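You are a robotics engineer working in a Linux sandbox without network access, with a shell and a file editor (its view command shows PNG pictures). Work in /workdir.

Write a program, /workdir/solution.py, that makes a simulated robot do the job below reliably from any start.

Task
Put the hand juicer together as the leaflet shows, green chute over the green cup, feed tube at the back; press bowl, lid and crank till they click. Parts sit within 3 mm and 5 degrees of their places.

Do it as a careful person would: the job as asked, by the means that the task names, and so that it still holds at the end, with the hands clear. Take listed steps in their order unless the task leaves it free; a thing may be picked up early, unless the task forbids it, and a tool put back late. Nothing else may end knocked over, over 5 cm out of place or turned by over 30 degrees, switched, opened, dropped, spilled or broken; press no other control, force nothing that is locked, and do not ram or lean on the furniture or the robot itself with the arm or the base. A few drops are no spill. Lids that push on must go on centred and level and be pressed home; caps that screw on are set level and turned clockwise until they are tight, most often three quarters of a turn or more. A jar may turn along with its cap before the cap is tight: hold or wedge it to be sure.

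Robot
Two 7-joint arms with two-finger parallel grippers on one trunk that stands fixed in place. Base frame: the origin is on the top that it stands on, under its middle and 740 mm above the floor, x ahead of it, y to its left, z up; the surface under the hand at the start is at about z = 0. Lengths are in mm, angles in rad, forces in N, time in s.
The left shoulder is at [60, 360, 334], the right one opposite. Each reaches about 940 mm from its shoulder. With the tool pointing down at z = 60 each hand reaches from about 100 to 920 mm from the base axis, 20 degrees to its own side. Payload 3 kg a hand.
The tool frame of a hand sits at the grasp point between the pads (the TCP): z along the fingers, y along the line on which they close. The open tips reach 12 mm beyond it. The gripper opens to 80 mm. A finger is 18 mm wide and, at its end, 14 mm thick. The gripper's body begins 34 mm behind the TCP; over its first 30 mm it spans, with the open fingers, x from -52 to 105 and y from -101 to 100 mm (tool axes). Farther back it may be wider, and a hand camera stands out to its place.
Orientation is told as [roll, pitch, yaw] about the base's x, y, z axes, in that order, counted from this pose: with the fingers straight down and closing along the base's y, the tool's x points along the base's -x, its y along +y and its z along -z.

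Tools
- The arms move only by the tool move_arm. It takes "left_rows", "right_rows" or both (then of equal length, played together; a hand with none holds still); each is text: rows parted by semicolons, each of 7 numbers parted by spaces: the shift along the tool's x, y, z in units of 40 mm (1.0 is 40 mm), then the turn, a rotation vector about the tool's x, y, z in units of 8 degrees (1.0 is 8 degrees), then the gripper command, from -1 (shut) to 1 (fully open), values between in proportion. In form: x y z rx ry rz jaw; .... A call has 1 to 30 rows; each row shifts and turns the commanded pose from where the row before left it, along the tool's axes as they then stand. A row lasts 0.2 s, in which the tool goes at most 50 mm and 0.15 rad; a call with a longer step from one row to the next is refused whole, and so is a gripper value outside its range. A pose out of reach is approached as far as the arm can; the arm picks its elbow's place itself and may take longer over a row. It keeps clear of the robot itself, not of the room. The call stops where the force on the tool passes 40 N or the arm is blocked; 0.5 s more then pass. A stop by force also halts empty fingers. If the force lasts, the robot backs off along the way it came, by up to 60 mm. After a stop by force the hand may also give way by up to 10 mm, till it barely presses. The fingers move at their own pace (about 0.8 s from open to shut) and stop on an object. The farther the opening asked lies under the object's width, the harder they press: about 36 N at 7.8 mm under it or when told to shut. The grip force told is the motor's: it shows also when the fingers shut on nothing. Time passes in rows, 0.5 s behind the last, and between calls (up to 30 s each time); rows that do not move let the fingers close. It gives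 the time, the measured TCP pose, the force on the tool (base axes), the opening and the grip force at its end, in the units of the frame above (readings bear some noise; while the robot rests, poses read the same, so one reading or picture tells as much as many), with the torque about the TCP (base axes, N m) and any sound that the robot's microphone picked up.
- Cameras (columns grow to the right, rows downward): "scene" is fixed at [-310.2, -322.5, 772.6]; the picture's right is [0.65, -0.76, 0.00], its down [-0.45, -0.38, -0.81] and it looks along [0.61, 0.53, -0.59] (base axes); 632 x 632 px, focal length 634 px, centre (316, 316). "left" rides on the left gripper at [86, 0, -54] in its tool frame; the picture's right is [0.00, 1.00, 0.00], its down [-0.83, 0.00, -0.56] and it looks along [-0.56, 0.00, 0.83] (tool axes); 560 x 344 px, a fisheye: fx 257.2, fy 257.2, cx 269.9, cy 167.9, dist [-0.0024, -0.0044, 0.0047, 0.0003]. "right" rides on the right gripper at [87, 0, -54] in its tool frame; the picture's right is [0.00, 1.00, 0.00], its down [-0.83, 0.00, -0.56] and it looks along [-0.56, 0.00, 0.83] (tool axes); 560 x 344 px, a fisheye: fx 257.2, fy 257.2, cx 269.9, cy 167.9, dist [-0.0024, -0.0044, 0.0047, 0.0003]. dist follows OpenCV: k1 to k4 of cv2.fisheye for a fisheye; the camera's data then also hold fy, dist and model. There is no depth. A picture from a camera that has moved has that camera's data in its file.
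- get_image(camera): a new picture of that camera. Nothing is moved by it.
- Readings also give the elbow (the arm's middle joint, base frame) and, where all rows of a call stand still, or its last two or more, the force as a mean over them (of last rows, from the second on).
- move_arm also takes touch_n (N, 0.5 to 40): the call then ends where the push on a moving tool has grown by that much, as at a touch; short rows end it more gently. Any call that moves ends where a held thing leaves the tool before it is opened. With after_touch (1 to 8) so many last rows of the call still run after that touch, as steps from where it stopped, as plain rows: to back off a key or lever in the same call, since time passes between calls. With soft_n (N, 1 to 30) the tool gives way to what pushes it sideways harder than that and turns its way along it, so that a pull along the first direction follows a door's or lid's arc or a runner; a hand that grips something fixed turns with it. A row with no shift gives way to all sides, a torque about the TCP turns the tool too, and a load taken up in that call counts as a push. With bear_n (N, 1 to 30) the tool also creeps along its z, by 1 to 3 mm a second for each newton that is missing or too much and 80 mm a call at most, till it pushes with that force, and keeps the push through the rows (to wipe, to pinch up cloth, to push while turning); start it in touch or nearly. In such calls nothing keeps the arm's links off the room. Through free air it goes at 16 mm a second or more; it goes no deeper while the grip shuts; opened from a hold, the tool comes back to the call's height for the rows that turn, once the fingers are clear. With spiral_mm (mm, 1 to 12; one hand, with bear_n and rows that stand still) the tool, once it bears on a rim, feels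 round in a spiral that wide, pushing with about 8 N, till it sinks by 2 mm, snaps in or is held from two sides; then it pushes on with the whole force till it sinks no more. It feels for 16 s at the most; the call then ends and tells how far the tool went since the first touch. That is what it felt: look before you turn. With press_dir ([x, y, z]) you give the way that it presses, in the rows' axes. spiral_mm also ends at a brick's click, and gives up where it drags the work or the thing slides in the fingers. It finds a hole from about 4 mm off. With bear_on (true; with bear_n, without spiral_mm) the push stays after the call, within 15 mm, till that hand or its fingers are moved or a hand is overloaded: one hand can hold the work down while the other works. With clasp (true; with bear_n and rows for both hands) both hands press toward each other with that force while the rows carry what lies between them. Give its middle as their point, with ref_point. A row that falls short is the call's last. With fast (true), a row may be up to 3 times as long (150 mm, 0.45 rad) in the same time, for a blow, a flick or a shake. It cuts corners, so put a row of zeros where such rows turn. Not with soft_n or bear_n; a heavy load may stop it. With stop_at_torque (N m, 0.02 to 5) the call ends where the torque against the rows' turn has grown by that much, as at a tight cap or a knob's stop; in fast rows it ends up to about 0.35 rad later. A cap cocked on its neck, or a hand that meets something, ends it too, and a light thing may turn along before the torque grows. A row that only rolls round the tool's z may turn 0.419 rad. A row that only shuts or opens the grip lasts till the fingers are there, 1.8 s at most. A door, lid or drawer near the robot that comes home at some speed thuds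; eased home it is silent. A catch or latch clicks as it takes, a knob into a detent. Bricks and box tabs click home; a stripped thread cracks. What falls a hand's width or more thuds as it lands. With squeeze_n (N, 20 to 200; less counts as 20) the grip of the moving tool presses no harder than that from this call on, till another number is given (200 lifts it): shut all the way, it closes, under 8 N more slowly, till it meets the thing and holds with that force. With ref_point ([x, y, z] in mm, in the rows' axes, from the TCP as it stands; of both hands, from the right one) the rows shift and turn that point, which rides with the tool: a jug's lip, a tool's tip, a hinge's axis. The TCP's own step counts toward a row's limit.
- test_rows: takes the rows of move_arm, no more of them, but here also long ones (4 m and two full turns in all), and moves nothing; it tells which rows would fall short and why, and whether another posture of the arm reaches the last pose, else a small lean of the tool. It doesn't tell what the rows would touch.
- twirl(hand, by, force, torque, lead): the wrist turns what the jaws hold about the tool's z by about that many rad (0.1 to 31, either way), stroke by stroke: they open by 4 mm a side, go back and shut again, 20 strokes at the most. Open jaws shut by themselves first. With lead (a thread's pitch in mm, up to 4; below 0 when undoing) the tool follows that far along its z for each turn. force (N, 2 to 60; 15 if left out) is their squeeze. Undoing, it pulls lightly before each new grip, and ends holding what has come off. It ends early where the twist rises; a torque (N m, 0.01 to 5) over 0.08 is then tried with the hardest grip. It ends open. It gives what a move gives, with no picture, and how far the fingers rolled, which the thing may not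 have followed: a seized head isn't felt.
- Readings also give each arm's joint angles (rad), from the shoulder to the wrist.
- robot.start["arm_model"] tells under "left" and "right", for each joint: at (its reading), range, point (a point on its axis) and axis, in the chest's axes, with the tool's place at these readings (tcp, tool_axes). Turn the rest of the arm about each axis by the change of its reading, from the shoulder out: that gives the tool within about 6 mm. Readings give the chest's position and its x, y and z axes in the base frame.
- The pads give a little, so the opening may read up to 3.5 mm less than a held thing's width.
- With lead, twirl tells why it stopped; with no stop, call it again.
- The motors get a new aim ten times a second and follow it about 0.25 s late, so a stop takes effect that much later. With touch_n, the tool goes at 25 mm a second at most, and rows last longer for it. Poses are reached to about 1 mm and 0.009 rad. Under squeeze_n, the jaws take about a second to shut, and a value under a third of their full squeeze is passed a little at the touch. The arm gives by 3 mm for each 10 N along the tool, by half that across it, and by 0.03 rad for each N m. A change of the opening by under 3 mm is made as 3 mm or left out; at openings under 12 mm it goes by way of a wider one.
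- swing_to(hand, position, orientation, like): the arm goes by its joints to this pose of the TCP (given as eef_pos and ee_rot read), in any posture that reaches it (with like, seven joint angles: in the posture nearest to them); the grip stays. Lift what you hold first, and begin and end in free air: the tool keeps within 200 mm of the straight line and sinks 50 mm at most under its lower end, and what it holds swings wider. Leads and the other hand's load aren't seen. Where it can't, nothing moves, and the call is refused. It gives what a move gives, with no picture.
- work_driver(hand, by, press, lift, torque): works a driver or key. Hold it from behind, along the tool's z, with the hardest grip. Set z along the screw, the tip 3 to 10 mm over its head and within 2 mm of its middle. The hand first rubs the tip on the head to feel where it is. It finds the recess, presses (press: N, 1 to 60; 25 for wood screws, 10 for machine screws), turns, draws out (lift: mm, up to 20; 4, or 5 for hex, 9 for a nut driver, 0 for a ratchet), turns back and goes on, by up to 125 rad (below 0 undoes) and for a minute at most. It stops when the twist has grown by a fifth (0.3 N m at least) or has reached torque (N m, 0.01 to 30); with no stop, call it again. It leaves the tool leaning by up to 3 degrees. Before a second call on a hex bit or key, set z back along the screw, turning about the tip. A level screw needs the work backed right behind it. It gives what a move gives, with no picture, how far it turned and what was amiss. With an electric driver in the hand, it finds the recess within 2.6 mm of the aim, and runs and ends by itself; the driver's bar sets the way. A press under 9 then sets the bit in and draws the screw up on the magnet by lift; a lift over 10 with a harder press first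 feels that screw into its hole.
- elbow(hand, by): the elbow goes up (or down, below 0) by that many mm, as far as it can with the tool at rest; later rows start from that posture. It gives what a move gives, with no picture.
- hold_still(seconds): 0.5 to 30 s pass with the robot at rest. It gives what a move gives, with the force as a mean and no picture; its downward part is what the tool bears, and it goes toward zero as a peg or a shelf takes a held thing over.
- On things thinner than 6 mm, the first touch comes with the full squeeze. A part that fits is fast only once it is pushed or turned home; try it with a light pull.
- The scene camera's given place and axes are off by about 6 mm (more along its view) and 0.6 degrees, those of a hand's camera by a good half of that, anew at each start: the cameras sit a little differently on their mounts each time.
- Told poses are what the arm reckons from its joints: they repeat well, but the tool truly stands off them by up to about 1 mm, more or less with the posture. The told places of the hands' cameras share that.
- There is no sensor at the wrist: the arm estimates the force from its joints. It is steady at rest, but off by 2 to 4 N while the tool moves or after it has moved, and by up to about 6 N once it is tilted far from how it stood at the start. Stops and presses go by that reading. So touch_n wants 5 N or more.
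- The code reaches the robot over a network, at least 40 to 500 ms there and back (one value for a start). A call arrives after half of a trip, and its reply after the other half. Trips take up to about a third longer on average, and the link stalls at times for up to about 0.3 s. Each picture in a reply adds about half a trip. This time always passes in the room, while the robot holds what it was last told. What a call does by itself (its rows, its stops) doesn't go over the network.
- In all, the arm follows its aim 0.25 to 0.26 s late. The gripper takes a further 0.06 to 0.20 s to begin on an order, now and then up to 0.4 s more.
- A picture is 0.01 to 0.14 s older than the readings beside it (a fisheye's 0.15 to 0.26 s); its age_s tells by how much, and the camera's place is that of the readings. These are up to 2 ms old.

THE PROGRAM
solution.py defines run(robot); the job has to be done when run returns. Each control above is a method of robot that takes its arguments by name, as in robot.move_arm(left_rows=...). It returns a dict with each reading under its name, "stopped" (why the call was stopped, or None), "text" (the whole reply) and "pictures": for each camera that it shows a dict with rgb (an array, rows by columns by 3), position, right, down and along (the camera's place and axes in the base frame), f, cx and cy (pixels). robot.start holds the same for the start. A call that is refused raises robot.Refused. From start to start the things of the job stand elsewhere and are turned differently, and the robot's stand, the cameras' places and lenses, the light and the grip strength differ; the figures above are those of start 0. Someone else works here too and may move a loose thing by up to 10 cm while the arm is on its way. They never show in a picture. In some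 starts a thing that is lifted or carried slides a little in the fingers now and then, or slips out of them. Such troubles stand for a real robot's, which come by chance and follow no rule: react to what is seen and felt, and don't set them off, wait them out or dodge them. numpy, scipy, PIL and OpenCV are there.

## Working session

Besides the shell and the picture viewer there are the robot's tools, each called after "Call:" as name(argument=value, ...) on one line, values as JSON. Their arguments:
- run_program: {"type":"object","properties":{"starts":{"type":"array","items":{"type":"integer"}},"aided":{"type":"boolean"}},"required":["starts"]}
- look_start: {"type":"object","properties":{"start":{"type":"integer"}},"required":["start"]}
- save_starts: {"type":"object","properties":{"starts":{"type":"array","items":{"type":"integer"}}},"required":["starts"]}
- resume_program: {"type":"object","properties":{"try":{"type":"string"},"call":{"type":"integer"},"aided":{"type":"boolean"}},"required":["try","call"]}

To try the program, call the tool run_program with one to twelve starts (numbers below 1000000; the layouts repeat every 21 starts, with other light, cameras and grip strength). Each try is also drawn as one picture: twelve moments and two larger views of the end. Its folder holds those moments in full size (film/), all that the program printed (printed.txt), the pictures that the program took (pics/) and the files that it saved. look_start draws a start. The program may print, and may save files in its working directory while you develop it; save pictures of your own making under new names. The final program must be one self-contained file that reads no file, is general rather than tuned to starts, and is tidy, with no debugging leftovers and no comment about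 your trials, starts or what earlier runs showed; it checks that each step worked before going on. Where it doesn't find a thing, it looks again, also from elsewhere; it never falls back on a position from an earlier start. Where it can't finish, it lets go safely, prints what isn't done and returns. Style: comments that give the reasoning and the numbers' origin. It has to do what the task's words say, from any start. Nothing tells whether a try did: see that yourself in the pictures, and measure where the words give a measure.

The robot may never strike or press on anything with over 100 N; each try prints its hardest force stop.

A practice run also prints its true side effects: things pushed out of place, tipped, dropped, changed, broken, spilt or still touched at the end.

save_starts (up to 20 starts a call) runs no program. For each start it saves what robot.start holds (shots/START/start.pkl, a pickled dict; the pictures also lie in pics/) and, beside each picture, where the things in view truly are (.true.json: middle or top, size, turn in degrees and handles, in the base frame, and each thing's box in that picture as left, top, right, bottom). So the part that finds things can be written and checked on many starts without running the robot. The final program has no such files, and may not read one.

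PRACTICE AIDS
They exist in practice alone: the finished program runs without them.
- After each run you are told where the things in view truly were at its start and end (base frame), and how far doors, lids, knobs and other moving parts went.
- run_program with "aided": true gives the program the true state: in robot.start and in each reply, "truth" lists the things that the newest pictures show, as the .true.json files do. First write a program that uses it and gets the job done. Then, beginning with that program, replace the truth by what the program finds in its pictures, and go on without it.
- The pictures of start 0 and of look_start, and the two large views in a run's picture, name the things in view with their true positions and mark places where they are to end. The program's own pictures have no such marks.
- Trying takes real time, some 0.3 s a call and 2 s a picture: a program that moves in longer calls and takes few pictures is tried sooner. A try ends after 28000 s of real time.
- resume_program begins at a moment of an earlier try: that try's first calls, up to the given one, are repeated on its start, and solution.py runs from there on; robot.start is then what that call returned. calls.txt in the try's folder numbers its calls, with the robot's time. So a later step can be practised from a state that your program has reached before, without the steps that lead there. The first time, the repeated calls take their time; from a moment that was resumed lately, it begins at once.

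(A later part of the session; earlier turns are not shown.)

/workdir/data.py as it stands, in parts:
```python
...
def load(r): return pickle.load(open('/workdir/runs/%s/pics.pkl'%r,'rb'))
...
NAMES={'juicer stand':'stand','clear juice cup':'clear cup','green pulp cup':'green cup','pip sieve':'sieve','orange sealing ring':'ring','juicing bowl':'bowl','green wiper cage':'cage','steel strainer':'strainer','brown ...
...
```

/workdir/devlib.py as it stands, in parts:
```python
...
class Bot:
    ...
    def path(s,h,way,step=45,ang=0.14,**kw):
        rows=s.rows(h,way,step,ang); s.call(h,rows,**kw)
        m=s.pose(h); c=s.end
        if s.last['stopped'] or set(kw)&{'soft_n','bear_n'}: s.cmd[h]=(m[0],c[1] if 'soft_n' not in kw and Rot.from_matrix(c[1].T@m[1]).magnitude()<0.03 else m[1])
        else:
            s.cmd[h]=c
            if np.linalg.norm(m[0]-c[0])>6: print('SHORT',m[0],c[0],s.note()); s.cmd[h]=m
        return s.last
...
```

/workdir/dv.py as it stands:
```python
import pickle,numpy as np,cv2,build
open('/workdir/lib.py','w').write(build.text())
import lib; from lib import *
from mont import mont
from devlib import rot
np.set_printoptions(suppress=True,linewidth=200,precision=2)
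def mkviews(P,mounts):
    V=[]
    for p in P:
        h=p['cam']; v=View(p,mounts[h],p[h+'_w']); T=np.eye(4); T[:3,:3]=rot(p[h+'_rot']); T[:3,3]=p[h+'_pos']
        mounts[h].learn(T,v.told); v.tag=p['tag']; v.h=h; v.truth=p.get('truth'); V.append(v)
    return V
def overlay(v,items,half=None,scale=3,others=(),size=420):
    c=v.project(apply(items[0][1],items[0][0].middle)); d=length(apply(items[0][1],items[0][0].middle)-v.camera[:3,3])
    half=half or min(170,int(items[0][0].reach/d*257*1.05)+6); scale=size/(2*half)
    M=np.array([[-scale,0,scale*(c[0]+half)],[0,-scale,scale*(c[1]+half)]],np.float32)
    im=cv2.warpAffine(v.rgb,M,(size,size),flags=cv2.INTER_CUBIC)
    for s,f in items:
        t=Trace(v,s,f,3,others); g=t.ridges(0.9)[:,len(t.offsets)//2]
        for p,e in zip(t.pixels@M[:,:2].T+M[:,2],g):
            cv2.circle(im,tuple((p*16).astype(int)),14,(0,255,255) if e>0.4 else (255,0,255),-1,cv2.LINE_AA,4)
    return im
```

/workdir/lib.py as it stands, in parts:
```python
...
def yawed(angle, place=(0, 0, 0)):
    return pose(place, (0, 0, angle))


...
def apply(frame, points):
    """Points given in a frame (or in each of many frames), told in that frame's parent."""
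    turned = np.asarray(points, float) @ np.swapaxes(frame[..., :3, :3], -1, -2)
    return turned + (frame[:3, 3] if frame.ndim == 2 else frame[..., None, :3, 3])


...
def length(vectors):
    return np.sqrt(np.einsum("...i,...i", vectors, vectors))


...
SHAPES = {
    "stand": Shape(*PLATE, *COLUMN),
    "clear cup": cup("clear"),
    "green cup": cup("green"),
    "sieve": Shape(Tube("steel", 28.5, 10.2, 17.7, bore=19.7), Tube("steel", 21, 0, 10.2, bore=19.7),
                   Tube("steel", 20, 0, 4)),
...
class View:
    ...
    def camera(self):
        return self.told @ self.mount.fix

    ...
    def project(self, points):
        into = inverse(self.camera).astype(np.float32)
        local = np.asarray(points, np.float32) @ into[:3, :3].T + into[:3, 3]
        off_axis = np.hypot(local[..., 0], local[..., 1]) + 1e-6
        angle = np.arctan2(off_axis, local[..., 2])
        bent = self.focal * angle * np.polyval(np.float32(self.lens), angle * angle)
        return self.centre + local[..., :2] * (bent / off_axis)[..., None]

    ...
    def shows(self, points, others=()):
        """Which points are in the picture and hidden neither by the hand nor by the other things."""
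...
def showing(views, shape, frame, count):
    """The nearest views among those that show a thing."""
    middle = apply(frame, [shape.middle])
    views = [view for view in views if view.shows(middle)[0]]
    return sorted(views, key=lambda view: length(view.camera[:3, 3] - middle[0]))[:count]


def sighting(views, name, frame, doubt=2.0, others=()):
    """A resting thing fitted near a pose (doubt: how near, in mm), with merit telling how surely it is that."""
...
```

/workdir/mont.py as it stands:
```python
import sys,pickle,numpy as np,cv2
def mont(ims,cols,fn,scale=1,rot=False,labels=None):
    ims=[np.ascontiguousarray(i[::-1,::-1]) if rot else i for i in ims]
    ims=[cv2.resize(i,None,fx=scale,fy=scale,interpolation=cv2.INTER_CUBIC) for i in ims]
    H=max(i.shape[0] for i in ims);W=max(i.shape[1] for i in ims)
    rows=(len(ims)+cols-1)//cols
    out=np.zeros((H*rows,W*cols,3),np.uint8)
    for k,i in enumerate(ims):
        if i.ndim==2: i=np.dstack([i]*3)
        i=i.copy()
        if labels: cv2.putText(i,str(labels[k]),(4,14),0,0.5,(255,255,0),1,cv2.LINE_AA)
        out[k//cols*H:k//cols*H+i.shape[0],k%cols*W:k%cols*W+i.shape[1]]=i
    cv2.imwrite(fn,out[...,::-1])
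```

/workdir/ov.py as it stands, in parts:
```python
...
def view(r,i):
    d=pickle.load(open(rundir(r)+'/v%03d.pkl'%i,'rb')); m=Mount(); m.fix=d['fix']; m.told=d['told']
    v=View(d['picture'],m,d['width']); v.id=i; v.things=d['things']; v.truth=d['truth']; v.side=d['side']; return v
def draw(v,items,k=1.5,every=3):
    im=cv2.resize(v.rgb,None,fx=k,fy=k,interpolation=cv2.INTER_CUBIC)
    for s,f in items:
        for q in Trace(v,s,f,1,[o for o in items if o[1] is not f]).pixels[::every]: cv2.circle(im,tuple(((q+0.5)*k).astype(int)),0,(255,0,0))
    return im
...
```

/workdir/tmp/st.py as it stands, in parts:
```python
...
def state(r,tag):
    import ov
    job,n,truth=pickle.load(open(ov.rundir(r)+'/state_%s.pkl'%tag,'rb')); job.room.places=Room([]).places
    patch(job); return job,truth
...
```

```bash
cd /workdir && sed -n 270,530p src/i_job.py; cat devjob.py sm.py ov.py tmp/st.py build.py ed.py
```

```text
                return True
        return False

    def make_room(self):
        """Shifts the stand away from an arm's foot, if the hands can't get at the cups' places there.
        It stays within the 50 mm and 30 degrees by which a thing may end out of place."""
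        def hardship(stand):
            return max(self.seat_spot(name, stand).cost for name in UNGUIDED)

        stand = self.things["stand"]
        if self.seated or hardship(stand) < AWKWARD:
            return
        nearest = min(self.arms, key=lambda arm: arm.kinematics.distance(stand[:3, 3]))
        tops = self.room.widened(self.room.heights(without="stand"))[1]
        goals = [shifted(stand @ yawed(turn), 42 * heading(nearest.kinematics.bearing(stand) + aside))
                 for turn in spread(-0.42, 0.42, 0.14) for aside in spread(-0.8, 0.8, 0.4)]
        goal = min([stand] + [goal for goal in goals if self.room.depth(tops, apply(goal, self.room.clouds["stand"])) < 1],
                   key=hardship)
        if goal is not stand and (carry := self.plan(self.spot("stand", stand), self.spot("stand", goal, leaving=True))):
            arm, held = carry.arm, self.take(carry)
            tool = goal @ inverse(held)
            arm.move(shifted(arm.aim, 4 * UP), shifted(tool, 4 * UP), tool, step=3)
            self.let_go(carry, held)
            self.confirm("stand", [arm.look()], 3)

    # -- Taking and putting -----------------------------------------------------------------------

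    def take(self, carry):
        """Grips the part and returns its pose in the hand."""
        arm, name, grip, pick = carry.arm, carry.name, carry.grip, carry.picks[0]

        def grasp(height=0.0):
            return shifted(above_table(self.things[name] @ grip.tools[pick], grip.opening), height * UP)

        arm.opening = grip.opening
        self.travel(arm, grasp(HIGH_LOOK))
        views = []
        for height, lower, doubt in ((HIGH_LOOK, LOW_LOOK, 3), (LOW_LOOK, 0, 1.5)):
            views.append(arm.look())
            self.confirm(name, views, doubt)
            if height == HIGH_LOOK:
                self.mind_neighbours(name, views[0])
            arm.move(grasp(height), grasp(lower), touch_n=TOUCH)
            miss = (arm.tool - grasp(lower))[:3, 3]
            if length(miss[:2]) > 4 or miss[2] > 2.2:
                arm.snags.append(grasp())
                raise Setback(f"the hand didn't get down to the {name}")
        arm.grip(0, squeeze_n=grip.squeeze)
        if not grip.holds(arm.width):
            arm.grip(grip.opening)
            arm.snags.append(grasp())
            raise Setback(f"the grip on the {name} failed")
        # The jaws have pulled the part into their middle.
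        held = inverse(arm.tool) @ self.things[name]
        return shifted(held, (0, -apply(held, (grip.tools[pick] @ grip.pivots[pick[0]])[:3, 3])[1], 0))

    def in_hand(self, view, carry, held):
        """The held part's pose as a view shows it. The pads fix it but for sliding along them."""
        shape, pivot = SHAPES[carry.name], carry.grip.pivots[carry.picks[0][0]]
        # The jaws drag the bowl and the lid round a little as they shut. A round part's turn can't be told.
        turns = {"bowl": (0.03, 0.05), "lid": (0.03, 0.05), "crank": (0.01, 0.05)}.get(carry.name, (0.004, 0.004))
        firm, slid = (Fit([view], shape, held, sigmas, pivot, carried=True)
                      for sigmas in ([0.7, 0.3, 0.6, 0.002, 0.01, turns[0]], [4, 0.3, 4, 0.002, 0.12, turns[1]]))
        held = slid.frame if slid.score > firm.score + 0.08 else firm.frame
        view.load = [(shape, view.tool @ held)]
        return held

    def let_go(self, carry, held):
        self.things[carry.name] = carry.arm.tool @ held
        carry.arm.grip(carry.grip.opening)
        carry.arm.move(shifted(carry.arm.aim, 70 * UP))

    def sight_goal(self, carry, held):
        """Looks at the held part and at where it is to go. Returns its pose in the hand."""
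        arm, name = carry.arm, carry.name
        for rise in (130, 0):
            view = arm.look()
            if not carry.grip.holds(arm.width):
                raise Setback(f"the {name} has slipped out")
            held = self.in_hand(view, carry, held)
            if not carry.spots[1].is_seat or self.locate_juicer([view], self.near("stand", MOVED)):
                return held
            arm.move(shifted(arm.aim, rise * UP))
        self.lost.add("stand")
        raise Setback("the stand isn't where it was")

    def put(self, carry, held):
        """Lowers the held part to the carry's goal, and lets go once it is down."""
        arm, name, grip, spot = carry.arm, carry.name, carry.grip, carry.spots[1]
        spin = 0 if name in CORES else yaw_of(inverse(spot.frame) @ spot.tools(grip)[carry.picks[1]] @ held)

        def tool(height, aside=0.0):
            goal = (self.seat(name) if spot.is_seat else spot.frame) @ yawed(spin)
            return above_table(shifted(goal @ inverse(held), height * UP + aside), arm.width)

        def left_to_go():
            return (arm.tool - tool(0))[2, 3]

        self.travel(arm, tool(spot.entry + 12), (name, held))
        held = self.sight_goal(carry, held)
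        if spot.is_seat and length((self.seat(name) - spot.frame)[:3, 3]) > 10:
            if not (onward := self.plan(carry.holding(), self.seat_spot(name))):
                raise Setback("the stand has moved")
            return self.put(onward, held)
        for tried, aside in enumerate(FEELING if spot.is_seat else FEELING[:1]):
            # The camera's errors cancel best where the part is close to its seat.
            if tried or left_to_go() > spot.entry + 35:
                arm.move(shifted(arm.aim, (spot.entry + 12 - left_to_go()) * UP) if tried else tool(spot.entry + 12))
                held = self.sight_goal(carry, held)
            # A stop takes 0.25 s, so the stretch where the part may meet a rim is gone at 10 mm a second.
            low = max(spot.entry - 8, -1.5)
            arm.move(tool(spot.entry + 8, aside))
            if arm.move(tool(low, aside), step=2, touch_n=TOUCH) and low > -1.5:
                arm.move(tool(-1.5, aside), touch_n=TOUCH)
            if left_to_go() < grip.gap + 1:
                return self.let_go(carry, held)
        arm.snags.append(tool(0))
        raise Setback(f"the {name} doesn't go down into its place")

    def put_down(self, carry, held):
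        """Frees the hand after a failed carry: the part goes back, or else to an open place."""
        arm, name = carry.arm, carry.name
        frames = [self.things[name], *(frame for place in self.room.open_places(name, 3) for frame in restings(name, place))]
        for frame in frames:
            arm.grip(0)
            if not carry.grip.holds(arm.width):
                break
            spot = self.spot(name, frame, leaving=True)
            if (spot.entry < 12 or frame is frames[0]) and (back := self.plan(carry.holding(), spot)):
                with contextlib.suppress(Setback):
                    return self.put(back, held)
        else:
            arm.move(shifted(arm.aim, -arm.aim[2, 3] * UP), touch_n=TOUCH)
        self.let_go(carry, held)
        self.lost.add(name)

    def carry_out(self, carry):
        held = self.take(carry)
        try:
            self.put(carry, held)
        except Setback:
            self.put_down(carry, held)
            raise

    def sits(self, name, views):
        """Whether pictures show a part in its place on the juicer."""
        shape = SHAPES[name]
        if not self.locate_juicer(views, self.near("stand", MOVED), [(shape, self.things[name])]):
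            return False
        seat, turn = self.seat(name), 0.05 if name in CORES else 1e-4
        # A guided part can hardly be off to the side, but it may be stuck too high.
        doubts = [3, 3, 0.7, 0.005, 0.005, turn] if name in UNGUIDED else [0.8, 0.8, 4, 0.02, 0.02, turn]
        fit = Fit(views, shape, seat, doubts, others=self.others(name))
        if fit.score < SURE_SCORE:
            return False
        self.things[name] = fit.frame
        miss = inverse(seat) @ fit.frame
        if length(miss[:2, 3]) > 2.2 or abs(miss[2, 3]) > 3 or length(rotvec(miss)) > 0.06:
            return False
        aside = miss[:3, 3] * (1, 1, 0) * (name in UNGUIDED)
        self.seated[name] = yawed(yaw_of(miss), SEATS[name] + aside + PROUD.get(name, 0) * UP)
        return True

    def press(self, name):
        """Pushes a part down with the fingertips till it clicks."""
        push = PRESSES[name]
        spot = self.spot(name, self.things[name], grips=[push])
        if not (carry := self.plan(spot, spot)):
            raise Setback(f"there is no way to press the {name}")
        arm, pick = carry.arm, carry.picks[0]
        arm.opening = push.opening
        self.travel(arm, shifted(spot.tools(push)[pick], 25 * UP))
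        if not self.locate_juicer([arm.look()], self.near("stand", MOVED)):
            self.lost.add("stand")
        if self.lost or length((self.things[name] - spot.frame)[:3, 3]) > 10:
            raise Setback("the stand isn't where it was")
        tool = self.things[name] @ push.tools[pick]
        # These clips take about 20 N. At 3 mm for each 10 N, the arm's give is part of the way.
        for force in (26, 36):
            arm.move(shifted(tool, 6 * UP))
            arm.move(shifted(tool, -20 * UP), touch_n=force, step=1.5)
            arm.move(shifted(tool, 8 * UP))
            if any(arm.clicked for arm in self.arms):
                self.seated[name][2, 3] = SEATS[name][2]
                return
        raise Setback(f"the {name} doesn't click")

    # -- The leaflet's steps ----------------------------------------------------------------------

    def clear_the_way(self):
        """Moves into the open what would be hard to take once the juicer has grown beside it."""
        self.make_room()
        for name in reversed(SEATS):
            direct = Carry(self.spot(name, self.things[name], things=self.by_then(name)), self.seat_spot(name)).cost
            if direct > AWKWARD:
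                self.set_aside(name, direct - 1)

    def bring(self, name):
        """Gets a part to its seat, or at least one move nearer to it."""
        start, seat = self.spot(name, self.things[name]), self.seat_spot(name)
        if carry := self.plan(start, seat):
            for arm in self.arms:
                arm.clicked = False
            self.carry_out(carry)
            if not (self.sits(name, [carry.arm.look()]) or self.sits(name, self.look_at(self.middle(name), 130))):
                raise Setback(f"the {name} doesn't sit in its place")
            return
        if seat.cost == np.inf:
            self.make_room()
        # Either the part needs another grasp, or a loose neighbour is in the way.
        loose = [other for other in SEATS if other != name and other not in self.seated]
        target = (start if start.cost == np.inf else seat).frame[:3, 3]
        loose.sort(key=lambda other: length(apply(self.things[other], SHAPES[other].points) - target).min())
        if not any(map(self.set_aside, [name, *loose[:2]])):
            raise Setback(f"there is no way to take the {name}")

    def assemble(self, name):
        for _ in range(3):
            if name not in self.seated:
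                self.bring(name)
        if name not in self.seated:
            raise Setback(f"the {name} can't be brought to its place")
        if name in PRESSES:
            self.press(name)

    def persist(self, step, *arguments):
        for _ in range(ATTEMPTS):
            try:
                self.recover()
                return step(*arguments)
            except Setback as setback:
                print(f"Trying again, as {setback}.")
                last = setback
        raise last

    def work(self):
        for name in SEATS:
            if name not in self.seated:
                self.persist(self.assemble, name)

    def finish(self):
        self.travel(self.busy, self.busy.station(*PARKING[self.busy.side]))


def run(robot):
    job = Job(robot)
    try:
        job.begin()
        job.persist(job.clear_the_way)
        job.work()
    except Setback as setback:
        print(f"Not done: {setback}.")
    job.finish()
"""dev wrapper: logs, saves views and state"""
import sys,pickle,time,os,traceback
sys.path.insert(0,'/workdir')
import lib
from lib import *
from data import NAMES
LOG=open('log.txt','a')
def log(*a): print(*a,file=LOG,flush=True)
f1=lambda a,n=1: ' '.join('%.*f'%(n,x) for x in np.ravel(a))
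class Spy:
    def __init__(s,robot,n=0): s.r=robot; s.n=n; s.start=robot.start; s.Refused=robot.Refused; s.truth={NAMES.get(t['name'],t['name']):t for t in robot.start.get('truth') or []}; s.pics=0; s.clock=0
    def __getattr__(s,k):
        if k.startswith('__'): raise AttributeError(k)
        def call(**kw):
            s.n+=1
            r=getattr(s.r,k)(**kw); s.clock=r.get('clock',s.clock)
            for t in r.get('truth') or []: s.truth[NAMES.get(t['name'],t['name'])]=t
            if k=='move_arm':
                h='left' if 'left_rows' in kw else 'right'; o={a:b for a,b in kw.items() if not a.endswith('rows') and a!='press_dir'}
                if o or r['stopped'] or 'heard' in r or any('leant' in a or 'of reach' in a for a in r): log('      #%d t%.0f'%(s.n,s.clock),h[0],o,'pos',f1(r[h+'_eef_pos']),'F',f1(r[h+'_ft_force']),'w %.1f'%r[h+'_width'],(r['stopped'] or '').replace('the force on the tool changed by as much as was asked','TOUCH').split('; the comm')[0][:150],r.get('heard',''),[a for a in r if 'reach' in a or 'leant' in a or 'spiral' in a or 'sank' in a])
            if k=='test_rows' and any('fall short' in a for a in r): log('      #%d test:'%s.n,r['text'][:200].replace('\n',' / '))
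            return r
        return call
def true_frame(spy,n):
    t=spy.truth.get(n)
    if not t: return None
    s=SHAPES[n]; f=yawed(np.radians(t['yaw']),t['centre'])
    return shifted(f,-f[:3,:3]@(s.middle if n in('bowl','crank') else s.middle*(0,0,1)))
def err(spy,n,frame):
    T=true_frame(spy,n)
    if T is None: return ''
    if n=='crank' and tilt_of(frame)>0.3: return 'err '+f1(apply(frame,SHAPES[n].middle)-spy.truth[n]['centre'])
    return 'err '+f1((frame-T)[:3,3])+(' y%.1f'%np.degrees(wrap(yaw_of(frame)-yaw_of(T))) if n in CORES else '')
SPY=[None]; JOB=[None]; VIEWS=[]
_look=Arm.look
def look(arm):
    v=_look(arm); k=len(VIEWS); v.id=k; VIEWS.append(1)
    pickle.dump(dict(picture={a:b for a,b in v.picture.items()},width=v.width,side=arm.side,fix=arm.mount.fix,told=arm.mount.told,things=dict(JOB[0].things),truth=dict(SPY[0].truth)),open('v%03d.pkl'%k,'wb'))
    return v
Arm.look=look
_Fit=Fit.__init__
def fit_init(s,views,shape,frame,sigmas,axes=None,others=(),carried=False):
    _Fit(s,views,shape,frame,sigmas,axes,others,carried)
    who=sys._getframe(1).f_code.co_name
    if who in('<listcomp>','<genexpr>'): who=sys._getframe(2).f_code.co_name
    if who not in('sighting',): log('    fit',who,[getattr(v,'id','') for v in views],'score %.2f shown %.2f'%(s.score,s.shown),'step',f1(s.step[:3]),'/',f1(np.degrees(s.step[3:])))
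Fit.__init__=fit_init
_sight=lib.sighting
def sight(views,name,frame,*a,**k):
    f=_sight(views,name,frame,*a,**k)
    who=sys._getframe(1).f_code.co_name
    if len(views)<4 and who not in('find','<listcomp>') and (who!='mind_neighbours' or f.merit<0.2): log('    sight',sys._getframe(1).f_code.co_name,name,[v.id for v in views],'merit %.2f score %.2f'%(f.merit,f.score),'at',f1(f.frame[:3,3]),'step',f1(f.step[:3]),err(SPY[0],name,f.frame))
    return f
lib.sighting=sight
class DevJob(Job):
    def save(s,tag):
        spy=SPY[0]
        for a in s.arms: a.robot=None
        R=s.arms[0].readings; R.pop('pictures',None)
        pl=s.room.places; s.room.places=None
        pickle.dump((s,spy.n,spy.truth),open('state_%s.pkl'%tag.replace(' ','_'),'wb')); s.room.places=pl
        for a in s.arms: a.robot=spy
    def begin(s):
        super().begin()
        for n in SHAPES: log('  found',n,f1(s.things[n][:3,3],0),err(SPY[0],n,s.things[n]))
    def clear_the_way(s):
        log('== clear call %d t%.0f real %.0f'%(SPY[0].n,SPY[0].clock,time.time()-T0)); s.save('clear%d'%SPY[0].n); return super().clear_the_way()
    def find(s,name,views,places):
        r=super().find(name,views,places)
        if len(views)<16 or len(VIEWS)>16: log('  refind',name,[v.id for v in views][-2:],r,*([f1(s.things[name][:3,3],0),'tilt %.1f'%tilt_of(s.things[name]),err(SPY[0],name,s.things[name])] if r else []))
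        return r
    def assemble(s,name,*a):
        log('== %s call %d t%.0f real %.0f'%(name,SPY[0].n,SPY[0].clock,time.time()-T0)); s.save(name+'' if not os.path.exists('state_%s.pkl'%name.replace(' ','_')) else name+str(SPY[0].n)); return super().assemble(name,*a)
    def plan(s,*a,**k):
        c=super().plan(*a,**k)
        if c: log('  plan',c.name,c.arm.side,'grip',GRIPS[c.name].index(c.grip) if c.grip in GRIPS[c.name] else 'press','cost %.1f'%c.cost,'lean',f1([tilt_of(q.tools(c.grip)[i]@FINGERS_DOWN) for q,i in zip(c.spots,c.picks)],2),'to',f1(c.spots[1].frame[:3,3],0))
        else: log('  no plan')
        return c
    def in_hand(s,view,carry,held,*a):
        h=super().in_hand(view,carry,held,*a); log('    held',err(SPY[0],carry.name,view.tool@h),'stand',err(SPY[0],'stand',s.things['stand'])); return h
    def sits(s,name,*a,**k):
        try:
            r=super().sits(name,*a,**k)
            if not r: log('  !! NOT SITTING')
            return r
        finally:
            A,B=true_frame(SPY[0],'stand'),true_frame(SPY[0],name)
            if A is not None and B is not None: m=inverse(A@pose(SEATS[name]))@B; log('    TRUE miss',f1(m[:3,3]),'y%.1f'%np.degrees(yaw_of(m)) if name in CORES else '','stand',err(SPY[0],'stand',s.things['stand']))
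_si=Setback.__init__
def si(s,*a): Exception.__init__(s,*a); log('  !!',*a)
Setback.__init__=si
T0=time.time()
def patch(job):
    for k in ('lost','trusted'): job.__dict__.setdefault(k,set())
    for a in job.arms: a.__dict__.setdefault('clicked',False)
def run(robot,state=None,clear=False):
    spy=SPY[0]=Spy(robot)
    if state:
        job,spy.n,truth=pickle.load(open(state,'rb')); spy.truth={**truth,**spy.truth}; JOB[0]=job
        job.room.places=Room([]).places
        for a in job.arms:
            a.robot=spy; a.readings.update(robot.start); a.aim=a.tool; a.snags=getattr(a,'snags',[])
        job.begin=lambda:None
        if 'state_clear' not in state or 'clear_cup' in state and not clear: job.clear_the_way=lambda:None
        patch(job)
        if isinstance(job.seated,list): job.seated={n:pose(SEATS[n]) for n in job.seated}
        DevJob.save=lambda s,t:None
    else: job=JOB[0]=DevJob(spy)
    lib.Job=lambda robot:job
    try: lib.run(spy)
    except Exception: log(traceback.format_exc()); print(traceback.format_exc()[-600:])
    log('end t%.0f real %.0f'%(spy.clock,time.time()-T0))
"""sm.py run... : compact summary of log.txt"""
import sys,re,glob
for d in [d for r in sys.argv[1:] for d in sorted(glob.glob('/workdir/runs/%03d_start%s'%(int(r.split(':')[0]),(r+':*').split(':')[1])))]:
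    out=[]; cur=d[14:]+':'; hand=[]
    for l in open(d+'/log.txt'):
        l=l.strip(); w=l.split()
        if not l: continue
        if l.startswith('=='): out.append(cur); m=re.match(r'== (.*) call (\d+)',l); cur='%s#%s'%(m[1][:7],m[2])
        elif l.startswith('found'):
            e=[abs(float(x)) for x in l.split('err')[1].split()[:2]] if 'err' in l else [0]
            if max(e)>4: cur+=' '+l
        elif l.startswith('plan'):
            m=re.match(r'plan (.*) (left|right) grip (\w+) cost (\S+) lean (\S+) (\S+) to (.*)',l)
            if m[3]!='press': cur+=' %s%s%s %.1f/%.1f'%('' if cur.startswith(m[1][:7]) else '['+m[1]+' to '+m[7]+']',m[2][0].upper(),m[3].strip('0'),float(m[5]),float(m[6]))
        elif l.startswith('sight'):
            m=float(l.split('merit')[1].split()[0])
            if m<0.36: cur+=' m%s%.2f(v%s)'%(w[2][:4] if 'neigh' in l else '',m,re.search(r'(\d+)\]',l)[1])
        elif l.startswith('fit in_hand'):
            hand.append((float(w[4]),l.split('step')[1].strip(),w[2]))
            if len(hand)==2:
                if hand[1][0]>hand[0][0]+0.08: cur+=' SLID%s(%.2f>%.2f %s)'%(hand[1][2],hand[0][0],hand[1][0],hand[1][1])
                elif hand[0][0]<0.45: cur+=' hand%s%.2f'%(hand[0][2],hand[0][0])
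                hand=[]
        elif l.startswith('fit'):
            s=float(l.split('score')[1].split()[0])
            if s<0.5 or (w[1]=='calibrate' and s<0.8): cur+=' %s%s%.2f'%(w[1][:6],w[2],s)
        elif l.startswith('TRUE'):
            v=[float(x.lstrip('y')) for x in l.split('stand')[0].split()[2:]]
            if max(map(abs,v[:2]))>1.6 or (len(v)>3 and abs(v[3])>1.5): cur+=' MISS%s'%v
        elif l.startswith('!!'): cur+=' !!'+l[3:]
        elif l.startswith('#'):
            if 'test:' in l: cur+=' t'
            elif 'spiral' in l: cur+=' spiral'+w[0]
            elif 'snap' in l: cur+=' snap'
            elif 'TOUCH' not in l and ('stopped' in l or not l.endswith('  []')): cur+=' <%s %s>'%(w[0],l.split(' w ')[1][:140])
        elif l.startswith('held'): pass
        elif l.startswith('refind'): cur+=' {'+l+'}'
        else: cur+=' {'+l[:110]+'}'
    print(' | '.join(out+[cur]))
"""ov.py run ids [names] : overlay of the things as known at the NEXT view"""
import sys,pickle,glob,os
sys.path.insert(0,'/workdir')
from lib import *
from mont import mont
def rundir(r): return glob.glob('/workdir/runs/%03d_start%s'%(int(str(r).split(':')[0]),(str(r)+':*').split(':')[1]))[0]
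def view(r,i):
    d=pickle.load(open(rundir(r)+'/v%03d.pkl'%i,'rb')); m=Mount(); m.fix=d['fix']; m.told=d['told']
    v=View(d['picture'],m,d['width']); v.id=i; v.things=d['things']; v.truth=d['truth']; v.side=d['side']; return v
def draw(v,items,k=1.5,every=3):
    im=cv2.resize(v.rgb,None,fx=k,fy=k,interpolation=cv2.INTER_CUBIC)
    for s,f in items:
        for q in Trace(v,s,f,1,[o for o in items if o[1] is not f]).pixels[::every]: cv2.circle(im,tuple(((q+0.5)*k).astype(int)),0,(255,0,0))
    return im
if __name__=='__main__':
    r=sys.argv[1]; ids=list(map(int,sys.argv[2].split(','))); k=float(sys.argv[3]) if len(sys.argv)>3 else 1.2; ims=[]
    for i in ids:
        v=view(r,i); th=view(r,i+1).things if os.path.exists(rundir(r)+'/v%03d.pkl'%(i+1)) else v.things
        ims.append(draw(v,[(SHAPES[n],f) for n,f in th.items()],k))
    mont(ims,2 if k>1 else 3,'/workdir/tmp/o.png',1,labels=list(map(str,ids)))
import sys,os; sys.path.insert(0,'/workdir')
os.chdir('/workdir/tmp')
from devjob import *
def state(r,tag):
    import ov
    job,n,truth=pickle.load(open(ov.rundir(r)+'/state_%s.pkl'%tag,'rb')); job.room.places=Room([]).places
    patch(job); return job,truth
def showmap(job,fn='/workdir/tmp/o.png',k=1.3):
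    h=job.room.heights(); im=cv2.applyColorMap(np.uint8(np.clip(h*1.0+ (h>0)*40,0,255)),cv2.COLORMAP_JET); im[h==0]=(60,60,60); im[(h==0)&job.room.bare]=(130,130,130)
    im=cv2.resize(im[::-1,::-1],None,fx=k,fy=k,interpolation=cv2.INTER_NEAREST); cv2.imwrite(fn,im)
import glob,sys
def text(): return ''.join(open(f).read() for f in sorted(glob.glob('/workdir/src/*.py'))).rstrip()+'\n'
if __name__=='__main__':
    t=text(); open('/workdir/lib.py','w').write(t)
    if len(sys.argv)>1 and sys.argv[1]=='final': open('/workdir/solution.py','w').write(t)
def sub(f,a,b):
    f='/workdir/'+f; t=open(f).read(); assert t.count(a)==1,(f,a,t.count(a)); open(f,'w').write(t.replace(a,b))
def cut(f,a,b,new=''):
    f='/workdir/'+f; t=open(f).read(); assert t.count(a)==1,(f,a,t.count(a)); i=t.index(a); j=t.index(b,i) if b else len(t); open(f,'w').write(t[:i]+new+t[j:])
```

```bash
cd /workdir && cat data.py | head -60; ls runs; ls shots | head -60; cat solution.py | head -50; cat runs/023*/printed.txt | head -30; cat runs/023*/calls.txt | tail -20
```

```text
from dv import *
def load(r): return pickle.load(open('/workdir/runs/%s/pics.pkl'%r,'rb'))
def calib(M,V,h,fx):
    m=M[h]; m.fix=pose(fx[:3],fx[3:])
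    Q=[v for v in V if v.h==h and v.width>79] or [v for v in V if v.h==h and 71<v.width<73]
    mg=View({**Q[0].picture,'rgb':np.max([v.rgb for v in Q],0)},m,0); mg.hand=[]
    half=np.mean([v.width for v in Q])/2
    pads=Wire(*[[(x,s*(half+y),z) for x,y,z in PAD_CORNERS] for s in(-1,1)])
    f=Fit([mg],pads,np.eye(4),[3,3,4,1e-4,1e-4,1e-4],m.told@m.fix,carried=True)
    m.fix=inverse(m.told)@inverse(f.frame)@m.told@m.fix
def set11():
    M={h:Mount() for h in HANDS}; V=mkviews(load('008_start11')+load('009_start11')+load('010_start11'),M)
    calib(M,V,'right',[1.6,-6.3,-2.8,-0.002,-0.0002,0.0072]); calib(M,V,'left',[3.5,-1.9,-3.9,0.0013,0.0061,-0.0012]); return V
def set5():
    M={h:Mount() for h in HANDS}; V=mkviews(load('007_start5'),M); V6=mkviews(load('006_start5'),M)
    calib(M,V+V6,'right',[3.4,3.8,-3.7,-0.002,0.0062,-0.0026]); M['left'].calibrate([v for v in V+V6 if v.h=='left' and 23<v.width<25][:2]); return V,V6
def tags(V,*t): return [v for v in V if v.tag in t]
def an(V,n): return tags(V,n+' above',n+' near')
import glob,os
NAMES={'juicer stand':'stand','clear juice cup':'clear cup','green pulp cup':'green cup','pip sieve':'sieve','orange sealing ring':'ring','juicing bowl':'bowl','green wiper cage':'cage','steel strainer':'strainer','brown auger':'auger','white thrust washer':'washer','juicer lid':'lid','green pusher':'pusher','crank':'crank'}
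def surveys(): return sorted([os.path.basename(os.path.dirname(p)) for p in glob.glob('/workdir/runs/01[23]_*/pics.pkl')],key=lambda r:int(r.split('start')[1]))
def survey(r):
    M={h:Mount() for h in HANDS}; V=mkviews(load(r),M)
    for h in HANDS:
        if not M[h].calibrate([v for v in V if v.h==h]): print('NO CALIB',r,h)
    T={}
    for t in V[0].truth:
        if t['name'] in NAMES:
            n=NAMES[t['name']]; s=SHAPES[n]; f=yawed(np.radians(t['yaw']),t['centre'])
            T[n]=shifted(f,-f[:3,:3]@(s.middle if n in('bowl','crank') else s.middle*(0,0,1)))
            T[n+'_raw']=t
    return V,T
003_start5
004_start3
005_start5
006_start5
007_start5
008_start11
009_start11
010_start11
011_start11
012_start0
012_start6
013_start1
013_start10
013_start12
013_start13
013_start14
013_start17
013_start2
013_start3
013_start4
013_start9
014_start2
015_start5
016_start5
017_start5
018_start5
019_start0
019_start6
019_start9
020_start6
021_start9
022_start6
023_start6
0
1
10
11
12
13
14
15
16
17
18
19
2
20
21
22
3
4
5
6
7
8
9
import sys,time; sys.path.insert(0,'/workdir')
import pickle
from lib import *
f1=lambda a,n=1: ' '.join('%.*f'%(n,x) for x in np.ravel(a))
def run(robot):
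    job=pickle.load(open('/workdir/runs/020_start6/state_clear_cup.pkl','rb'))[0]
    a=job.arms[1]; a.robot=robot; a.readings.update(robot.start); a.aim=a.tool; K=a.kinematics
    T=[time.time()]
    def show(tag,r=None):
        if r: a.note(r)
        print(tag,'t%.1f real %.1f'%(a.readings['clock'],time.time()-T[0]),f1(a.tool[:3,3]),'| q',f1(a.read('joint angles'),2),'| mine',f1(K.solve(a.tool[None])[0][0],2),'| e',f1(a.read('elbow'),0),a.readings['stopped'],[k for k in r or () if k not in robot.start]); T[0]=time.time()
    def swing(goal,tag):
        q=K.solve(goal[None])[0][0]
        try:
            r=robot.swing_to(hand='right',position=list(goal[:3,3]),orientation=list(Rotation.from_matrix((goal@inverse(FINGERS_DOWN))[:3,:3]).as_euler('xyz')),like=list(q))
            show(tag,r); print('    gap',f1((a.tool-goal)[:3,3]),f1(rotvec(inverse(goal)@a.tool),3)); a.aim=goal; return r
        except robot.Refused as e: print(tag,'refused',e)
    show('start')
    r=robot.elbow(hand='right',by=200); show('elbow',r); print(r['text'][:300])
    r=swing(a.station(0.6,500,400),'swing1')
    if r: print(r['text'][:300])
    swing(tool_at((348,175,280),-2.0,0.5),'far rolled')
    a.move(shifted(a.aim,-50*UP),touch_n=6); show('down')
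    a.move(shifted(a.aim,50*UP)); show('up')
    show('elbow',robot.elbow(hand='right',by=200))
    swing(tool_at((330,390,260),0.3,0.3),'farther')
    a.move(shifted(a.aim,-60*UP),touch_n=6); show('down')
    a.move(shifted(a.aim,60*UP)); show('up')
    swing(tool_at((200,-20,220),2.5,0.0),'near')
    a.move(shifted(a.aim,-60*UP),touch_n=6); show('down')
    a.move(shifted(a.aim,60*UP)); show('up')
    swing(a.station(*PARKING['right']),'park')
start t143.7 real 0.0 458.7 -103.5 427.8 | q -1.38 0.67 2.17 2.16 -0.49 1.31 0.16 | mine 0.55 -0.32 -0.01 2.19 0.10 1.20 -0.31 | e 156 -504 611 stopped in row 22 (right hand): the arm was blocked (forearm on something outside); the commanded pose is now the measured one []
elbow t145.7 real 0.9 458.8 -103.5 427.6 | q -2.12 0.36 2.72 2.19 -0.06 1.20 -0.18 | mine 0.55 -0.32 -0.01 2.19 0.10 1.20 -0.31 | e 68 -412 656 None ['right hand out of reach, approached as far as the arm can']
clock: 145.7
left_eef_pos: [-82.2, 785.4, 462.5]
left_ee_rot: [0.004, -0.004, 1.895]
left_ft_force: [1.1, -1.8, 1.8]
left_moment: [0.18, 0.18, 0.18]
left_width: 80.0
left_grasp_force: 0.0
left_joint angles: [-1.286, -0.415, -0.501, 2.107, -0.201, 1.403, 0.18]
left_elbow: [5.1, 312.0, 652.0]
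right_ee
swing1 t151.2 real 2.4 472.8 -78.0 400.4 | q 0.56 -0.19 0.04 2.10 0.00 1.23 -0.00 | mine 0.60 -0.19 0.00 2.10 -0.00 1.23 0.00 | e 77 -345 660 None []
    gap -0.1 -0.2 0.4 0.004 0.000 -0.000
clock: 151.2
left_eef_pos: [-82.1, 785.4, 462.5]
left_ee_rot: [0.004, -0.004, 1.895]
left_ft_force: [0.7, 0.8, 0.4]
left_moment: [-0.08, 0.16, 0.21]
left_width: 80.0
left_grasp_force: 0.1
left_joint angles: [-1.285, -0.415, -0.501, 2.107, -0.201, 1.405, 0.18]
left_elbow: [5.1, 312.0, 652.0]
right_ee
far rolled t156.6 real 2.2 347.7 175.0 279.7 | q 1.06 0.08 0.03 2.31 0.10 0.25 -3.29 | mine 1.08 0.08 0.00 2.31 0.11 0.25 -3.30 | e 111 -265 642 None []
    gap -0.3 0.0 -0.3 0.001 0.003 0.003
down t159.3 real 1.4 348.3 174.6 230.2 | q 1.03 0.18 0.06 2.33 0.13 0.13 -3.32 | mine 1.07 0.18 0.02 2.33 0.15 0.13 -3.34 | e 126 -240 630 None []
up t160.4 real 0.5 348.0 174.3 280.0 | q 1.02 0.08 0.06 2.31 0.10 0.26 -3.29 | mine 1.08 0.08 0.00 2.31 0.11 0.25 -3.30 | e 112 -266 643 None []
elbow t161.4 real 0.4 348.0 174.4 279.9 | q 1.02 0.08 0.06 2.31 0.10 0.26 -3.29 | mine 1.08 0.08 0.00 2.31 0.11 0.25 -3.30 | e 112 -266 642 None ['right hand out of reach, approached as far as the arm can']
farther refused it found no way there; nothing moved
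62 114.8 s move_arm
63 116.0 s move_arm
64 120.3 s move_arm
65 121.9 s move_arm
66 123.0 s move_arm
67 123.9 s move_arm
68 124.1 s get_image
69 143.7 s move_arm
70 145.7 s elbow
71 151.2 s swing_to
72 156.6 s swing_to
73 159.3 s move_arm
74 160.4 s move_arm
75 161.4 s elbow
76 164.7 s move_arm
77 165.9 s move_arm
78 169.4 s swing_to
79 172.5 s move_arm
80 173.6 s move_arm
81 176.5 s swing_to
```

View /workdir/start0/pics/000_scene.png

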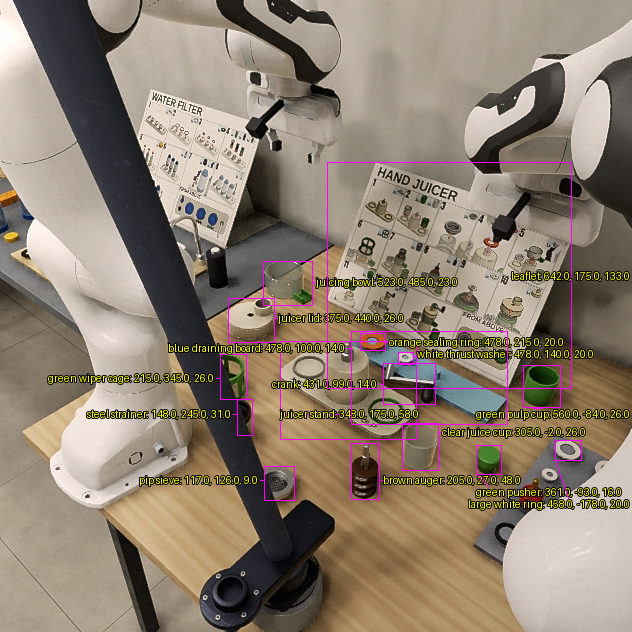

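```bash
cd /workdir && cat > tmp/tr.py <<'E'
import json,glob,sys
sys.path.insert(0,'/workdir')
import numpy as np
from data import NAMES
allp={}
for k in range(21):
    T={}
    for f in glob.glob('/workdir/shots/%d/pics/*.true.json'%k):
        d=json.load(open(f)); d=d if isinstance(d,list) else d.get('things',d)
        for t in d: T[t['name']]=t
    s=T.get('juicer stand',{}).get('centre')
    print(k,'stand',s,'| '+' '.join('%s(%d,%d)'%(NAMES[n][:5],*t['centre'][:2]) for n,t in T.items() if n in NAMES and NAMES[n] in('sieve','clear cup','green cup','pusher','washer','crank')),'| others',[ (n[:14],int(t['centre'][0]),int(t['centre'][1])) for n,t in T.items() if n not in NAMES])
E
python3 tmp/tr.py; python3 sm.py 21; grep -n "found\|refind" runs/021*/log.txt | head -40
```

```text
0 stand [348.0, 175.0, 58.0] | clear(305,-2) green(560,-84) sieve(117,126) washe(478,140) pushe(361,-93) crank(431,99) | others [('leaflet', 642, 175), ('blue draining ', 478, 100), ('large white ri', 458, -178)]
1 stand [273.0, 116.0, 58.0] | clear(297,-68) green(307,-177) sieve(118,-138) washe(485,-13) pushe(194,-90) crank(181,2) | others [('leaflet', 643, 64), ('black cartridg', 441, 510), ('swan-neck spou', 426, 588)]
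2 stand [348.0, 75.0, 58.0] | clear(265,-106) green(368,-202) sieve(361,-115) washe(488,24) pushe(466,-208) crank(237,82) | others [('large white ri', 458, -342), ('leaflet', 648, -32)]
3 stand [324.0, 86.0, 58.0] | clear(380,-123) green(359,-201) sieve(159,45) washe(467,26) pushe(547,-213) crank(103,-88) | others [('leaflet', 649, 108), ('large white ri', 458, -342)]
4 stand [340.0, 56.0, 58.0] | clear(343,-124) green(371,-199) sieve(228,-190) washe(480,69) pushe(589,-262) crank(200,-86) | others [('leaflet', 642, -550), ('large white ri', 458, -342)]
5 stand [351.0, 78.0, 58.0] | clear(361,-99) green(452,-195) sieve(168,39) washe(483,92) pushe(176,-52) crank(470,-18) | others [('leaflet', 647, 57), ('large white ri', 458, -278), ('blue draining ', 478, 53)]
6 stand [287.0, 402.0, 58.0] | clear(355,206) green(390,104) sieve(92,144) washe(490,338) pushe(522,89) crank(486,227) | others [('white cartridg', 341, 810), ('black cartridg', 441, 810), ('large white ri', 458, 22)]
7 stand [358.0, 97.0, 58.0] | clear(302,-148) green(448,-205) sieve(94,-70) washe(479,50) pushe(557,-243) crank(239,122) | others [('leaflet', 641, 63), ('black cartridg', 441, 510), ('large white ri', 458, -278)]
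8 stand [363.0, 117.0, 58.0] | clear(347,-70) green(393,-150) sieve(217,-123) washe(478,40) pushe(572,-257) crank(478,-71) | others [('leaflet', 643, 53), ('large white ri', 458, -342)]
9 stand [319.0, 65.0, 58.0] | clear(292,-132) green(416,-202) sieve(143,-251) washe(481,46) pushe(533,-219) crank(465,12) | others [('leaflet', 642, -550), ('large white ri', 458, -342)]
10 stand [331.0, 315.0, 58.0] | clear(372,123) green(354,0) sieve(197,33) washe(461,253) pushe(592,-29) crank(464,141) | others [('leaflet', 639, 265), ('swivel spout', 473, -389)]
11 stand [355.0, 69.0, 58.0] | clear(347,-117) green(330,-201) sieve(182,-161) washe(484,68) pushe(464,-188) crank(229,95) | others [('leaflet', 651, 137), ('blue draining ', 484, 28), ('large white ri', 458, -278)]
12 stand [369.0, 132.0, 58.0] | clear(351,-101) green(353,-188) sieve(118,130) washe(478,40) pushe(561,-200) crank(471,-156) | others [('black cartridg', 441, 510), ('swan-neck spou', 426, 588), ('large white ri', 458, -278)]
13 stand [236.0, 132.0, 58.0] | clear(330,-162) green(499,-175) sieve(160,-121) washe(483,66) pushe(49,-141) crank(524,-2) | others [('leaflet', 647, 101), ('large white ri', 458, -342)]
14 stand [349.0, 104.0, 58.0] | clear(308,-110) green(286,-201) sieve(150,-65) washe(478,59) pushe(250,75) crank(456,-194) | others [('leaflet', 632, 73), ('black cartridg', 441, 510), ('large white ri', 458, -278)]
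15 stand [347.0, 74.0, 58.0] | clear(295,-121) green(377,-180) sieve(564,-255) washe(472,48) pushe(385,-95) crank(473,-64) | others [('leaflet', 637, 81), ('large white ri', 458, -278), ('small white ri', 393, -278)]
16 stand [282.0, 30.0, 58.0] | clear(282,-94) green(383,-184) sieve(161,-175) washe(477,-25) pushe(595,-252) crank(470,-136) | others [('leaflet', 642, -550), ('large white ri', 458, -342)]
17 stand [347.0, 112.0, 58.0] | clear(360,-80) green(189,-140) sieve(183,-53) washe(478,40) pushe(544,-195) crank(376,-189) | others [('leaflet', 642, 79), ('large white ri', 458, -342)]
18 stand [336.0, 68.0, 58.0] | clear(243,-129) green(356,-200) sieve(391,-118) washe(478,40) pushe(456,-207) crank(478,-43) | others [('leaflet', 642, -550), ('large white ri', 458, -342)]
19 stand [358.0, 202.0, 58.0] | clear(382,-11) green(368,-202) sieve(214,17) washe(472,58) pushe(274,-61) crank(157,-106) | others [('leaflet', 641, 107), ('swan-neck spou', 426, 588), ('black cartridg', 441, 510)]
20 stand [298.0, 135.0, 58.0] | clear(364,-85) green(345,-183) sieve(161,-146) washe(486,68) pushe(548,-187) crank(164,4) | others [('large white ri', 458, -342), ('small white ri', 393, -278)]
021_start9: found sieve 307 723 -0 err 163.5 974.2 -0.5 | clear#53 [crank to 434 -123 7]R1 0.2/0.4 | clear c#75 R 0.3/0.3 | green c#97 R 0.0/0.0 | sieve#119 L 0.3/0.3 m0.19(v31) {refind sieve [31] True 307 722 -1 tilt 0.0 err 163.7 973.1 -0.9} !!the sieve has moved | sieve#125 L 0.3/0.3 m0.17(v32) {refind sieve [32] True 311 724 -1 tilt 0.0 err 167.5 975.5 -0.8} !!the sieve has moved | sieve#130 L 0.3/0.3 m0.24(v33) {refind sieve [33] True 311 723 -1 tilt 0.0 err 167.7 974.5 -1.6} m0.30(v34) {refind sieve [33, 34] True 312 724 -3 tilt 0.0 err 168.5 975.2 -2.7} <#139 72.9 stopped in row 2 (left hand): the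 force on the tool passed its limit at 40 N (the readings are from after the stop)  []> !!the hand didn't get down to the sieve | sieve#139 L 0.3/0.3 m0.23(v35) {refind sieve [35] True 298 723 -0 tilt 0.0 err 155.0 973.7 -0.6} !!the sieve has moved | sieve#144 L 0.3/0.3 m0.31(v36) m0.29(v37) {refind sieve [36, 37] True 298 724 -0 tilt 0.0 err 155.4 974.8 -0.5} !!the hand didn't get down to the sieve | sieve#153 L 0.3/0.3 m0.19(v38) {refind sieve [38] True 307 717 -0 tilt 0.0 err 163.8 967.7 -0.3} !!the sieve has moved | sieve#158 L 0.3/0.3 m0.24(v39) {refind sieve [39] True 306 716 -1 tilt 0.0 err 163.0 967.5 -0.9} m0.17(v40) {refind sieve [39, 40] True 307 715 0 tilt 0.0 err 164.4 966.0 0.0} <#169 36.2 stopped in row 2 (left hand): the held thing left the tool  []> !!the left arm didn't get to [318. 152. 100.] {refind sieve [41, 42] True 293 737 -0 tilt 0.0 err 149.6 988.5 -0.2} | sieve#178 L 0.3/0.3 m0.28(v43) {refind sieve [43] True 293 729 1 tilt 0.0 err 149.6 979.9 0.5} !!the sieve has moved {end t364 real 329}
3:  found stand 319 63 -1 err 0.3 -1.8 -1.2 y0.2
4:  found clear cup 292 -134 1 err -0.2 -2.1 0.5
5:  found green cup 416 -203 1 err 0.2 -0.7 1.0
6:  found sieve 307 723 -0 err 163.5 974.2 -0.5
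7:  found ring 481 119 19 err 0.6 -1.6 1.2
8:  found bowl 345 254 -2 err 0.3 -1.7 -1.5 y0.6
9:  found cage 117 204 -2 err 0.7 -1.4 -2.3
10:  found strainer 366 369 -1 err 0.8 -0.9 -1.6
11:  found auger 123 -51 1 err -0.0 -1.7 -0.0
12:  found washer 481 45 20 err -0.4 -1.3 2.6
13:  found lid 146 83 -0 err -0.0 -1.6 -0.4 y-2.0
14:  found pusher 532 -220 1 err -1.3 -0.6 1.7
15:  found crank 424 -19 21 err 1.2 -2.2 -0.3
72:  refind sieve [31] True 307 722 -1 tilt 0.0 err 163.7 973.1 -0.9
77:  refind sieve [32] True 311 724 -1 tilt 0.0 err 167.5 975.5 -0.8
82:  refind sieve [33] True 311 723 -1 tilt 0.0 err 167.7 974.5 -1.6
85:  refind sieve [33, 34] True 312 724 -3 tilt 0.0 err 168.5 975.2 -2.7
91:  refind sieve [35] True 298 723 -0 tilt 0.0 err 155.0 973.7 -0.6
98:  refind sieve [36, 37] True 298 724 -0 tilt 0.0 err 155.4 974.8 -0.5
104:  refind sieve [38] True 307 717 -0 tilt 0.0 err 163.8 967.7 -0.3
109:  refind sieve [39] True 306 716 -1 tilt 0.0 err 163.0 967.5 -0.9
112:  refind sieve [39, 40] True 307 715 0 tilt 0.0 err 164.4 966.0 0.0
117:  refind sieve [41, 42] True 293 737 -0 tilt 0.0 err 149.6 988.5 -0.2
121:  refind sieve [43] True 293 729 1 tilt 0.0 err 149.6 979.9 0.5
```

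```bash
cd /workdir && cat > tmp/s1.py <<'E'
from st import *
import ov
from mont import mont
V=[ov.view(21,i) for i in range(16)]
T=V[-1].truth
job,truth=state(21,'clear_cup')
tr=yawed(0,(143,-251,0))
for v in V:
    p=v.project(apply(tr,[SHAPES['sieve'].middle]))
    print(v.id,v.side,p.round(),v.shows(apply(tr,[SHAPES['sieve'].middle])),length(v.camera[:3,3]-tr[:3,3]).round())
n=showing(V,SHAPES['sieve'],tr,6)
f=sighting(n,'sieve',tr); print([v.id for v in n],f.merit,f.score,f.shown,f.frame[:3,3])
ims=[ov.draw(v,[(SHAPES['sieve'],tr)],1) for v in (V[6],V[8],V[10],V[14])]+[ov.view(21,31).rgb,ov.view(21,34).rgb]
mont(ims,3,'/workdir/tmp/o.png',1)
E
cd tmp && python3 s1.py
```

```text
0 left [[131. -64.]] [False] 981.0
1 left [[116. -59.]] [False] 1006.0
2 left [[42. -5.]] [False] 825.0
3 left [[29.  2.]] [False] 866.0
4 left [[ 45. 137.]] [ True] 640.0
5 left [[ 32. 138.]] [ True] 684.0
6 left [[143. 296.]] [False] 515.0
7 left [[118. 291.]] [False] 542.0
8 right [[327.   6.]] [ True] 501.0
9 right [[295.   4.]] [ True] 493.0
10 right [[301. -82.]] [False] 595.0
11 right [[273. -82.]] [False] 592.0
12 right [[267. -46.]] [False] 609.0
13 right [[240. -45.]] [False] 612.0
14 right [[283.  62.]] [ True] 478.0
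15 right [[252.  62.]] [ True] 479.0
[14, 15, 9, 8, 4, 5] 0.31110491057351336 0.491950781065643 1.0 [ 146.17 -254.79   -0.1 ]
```

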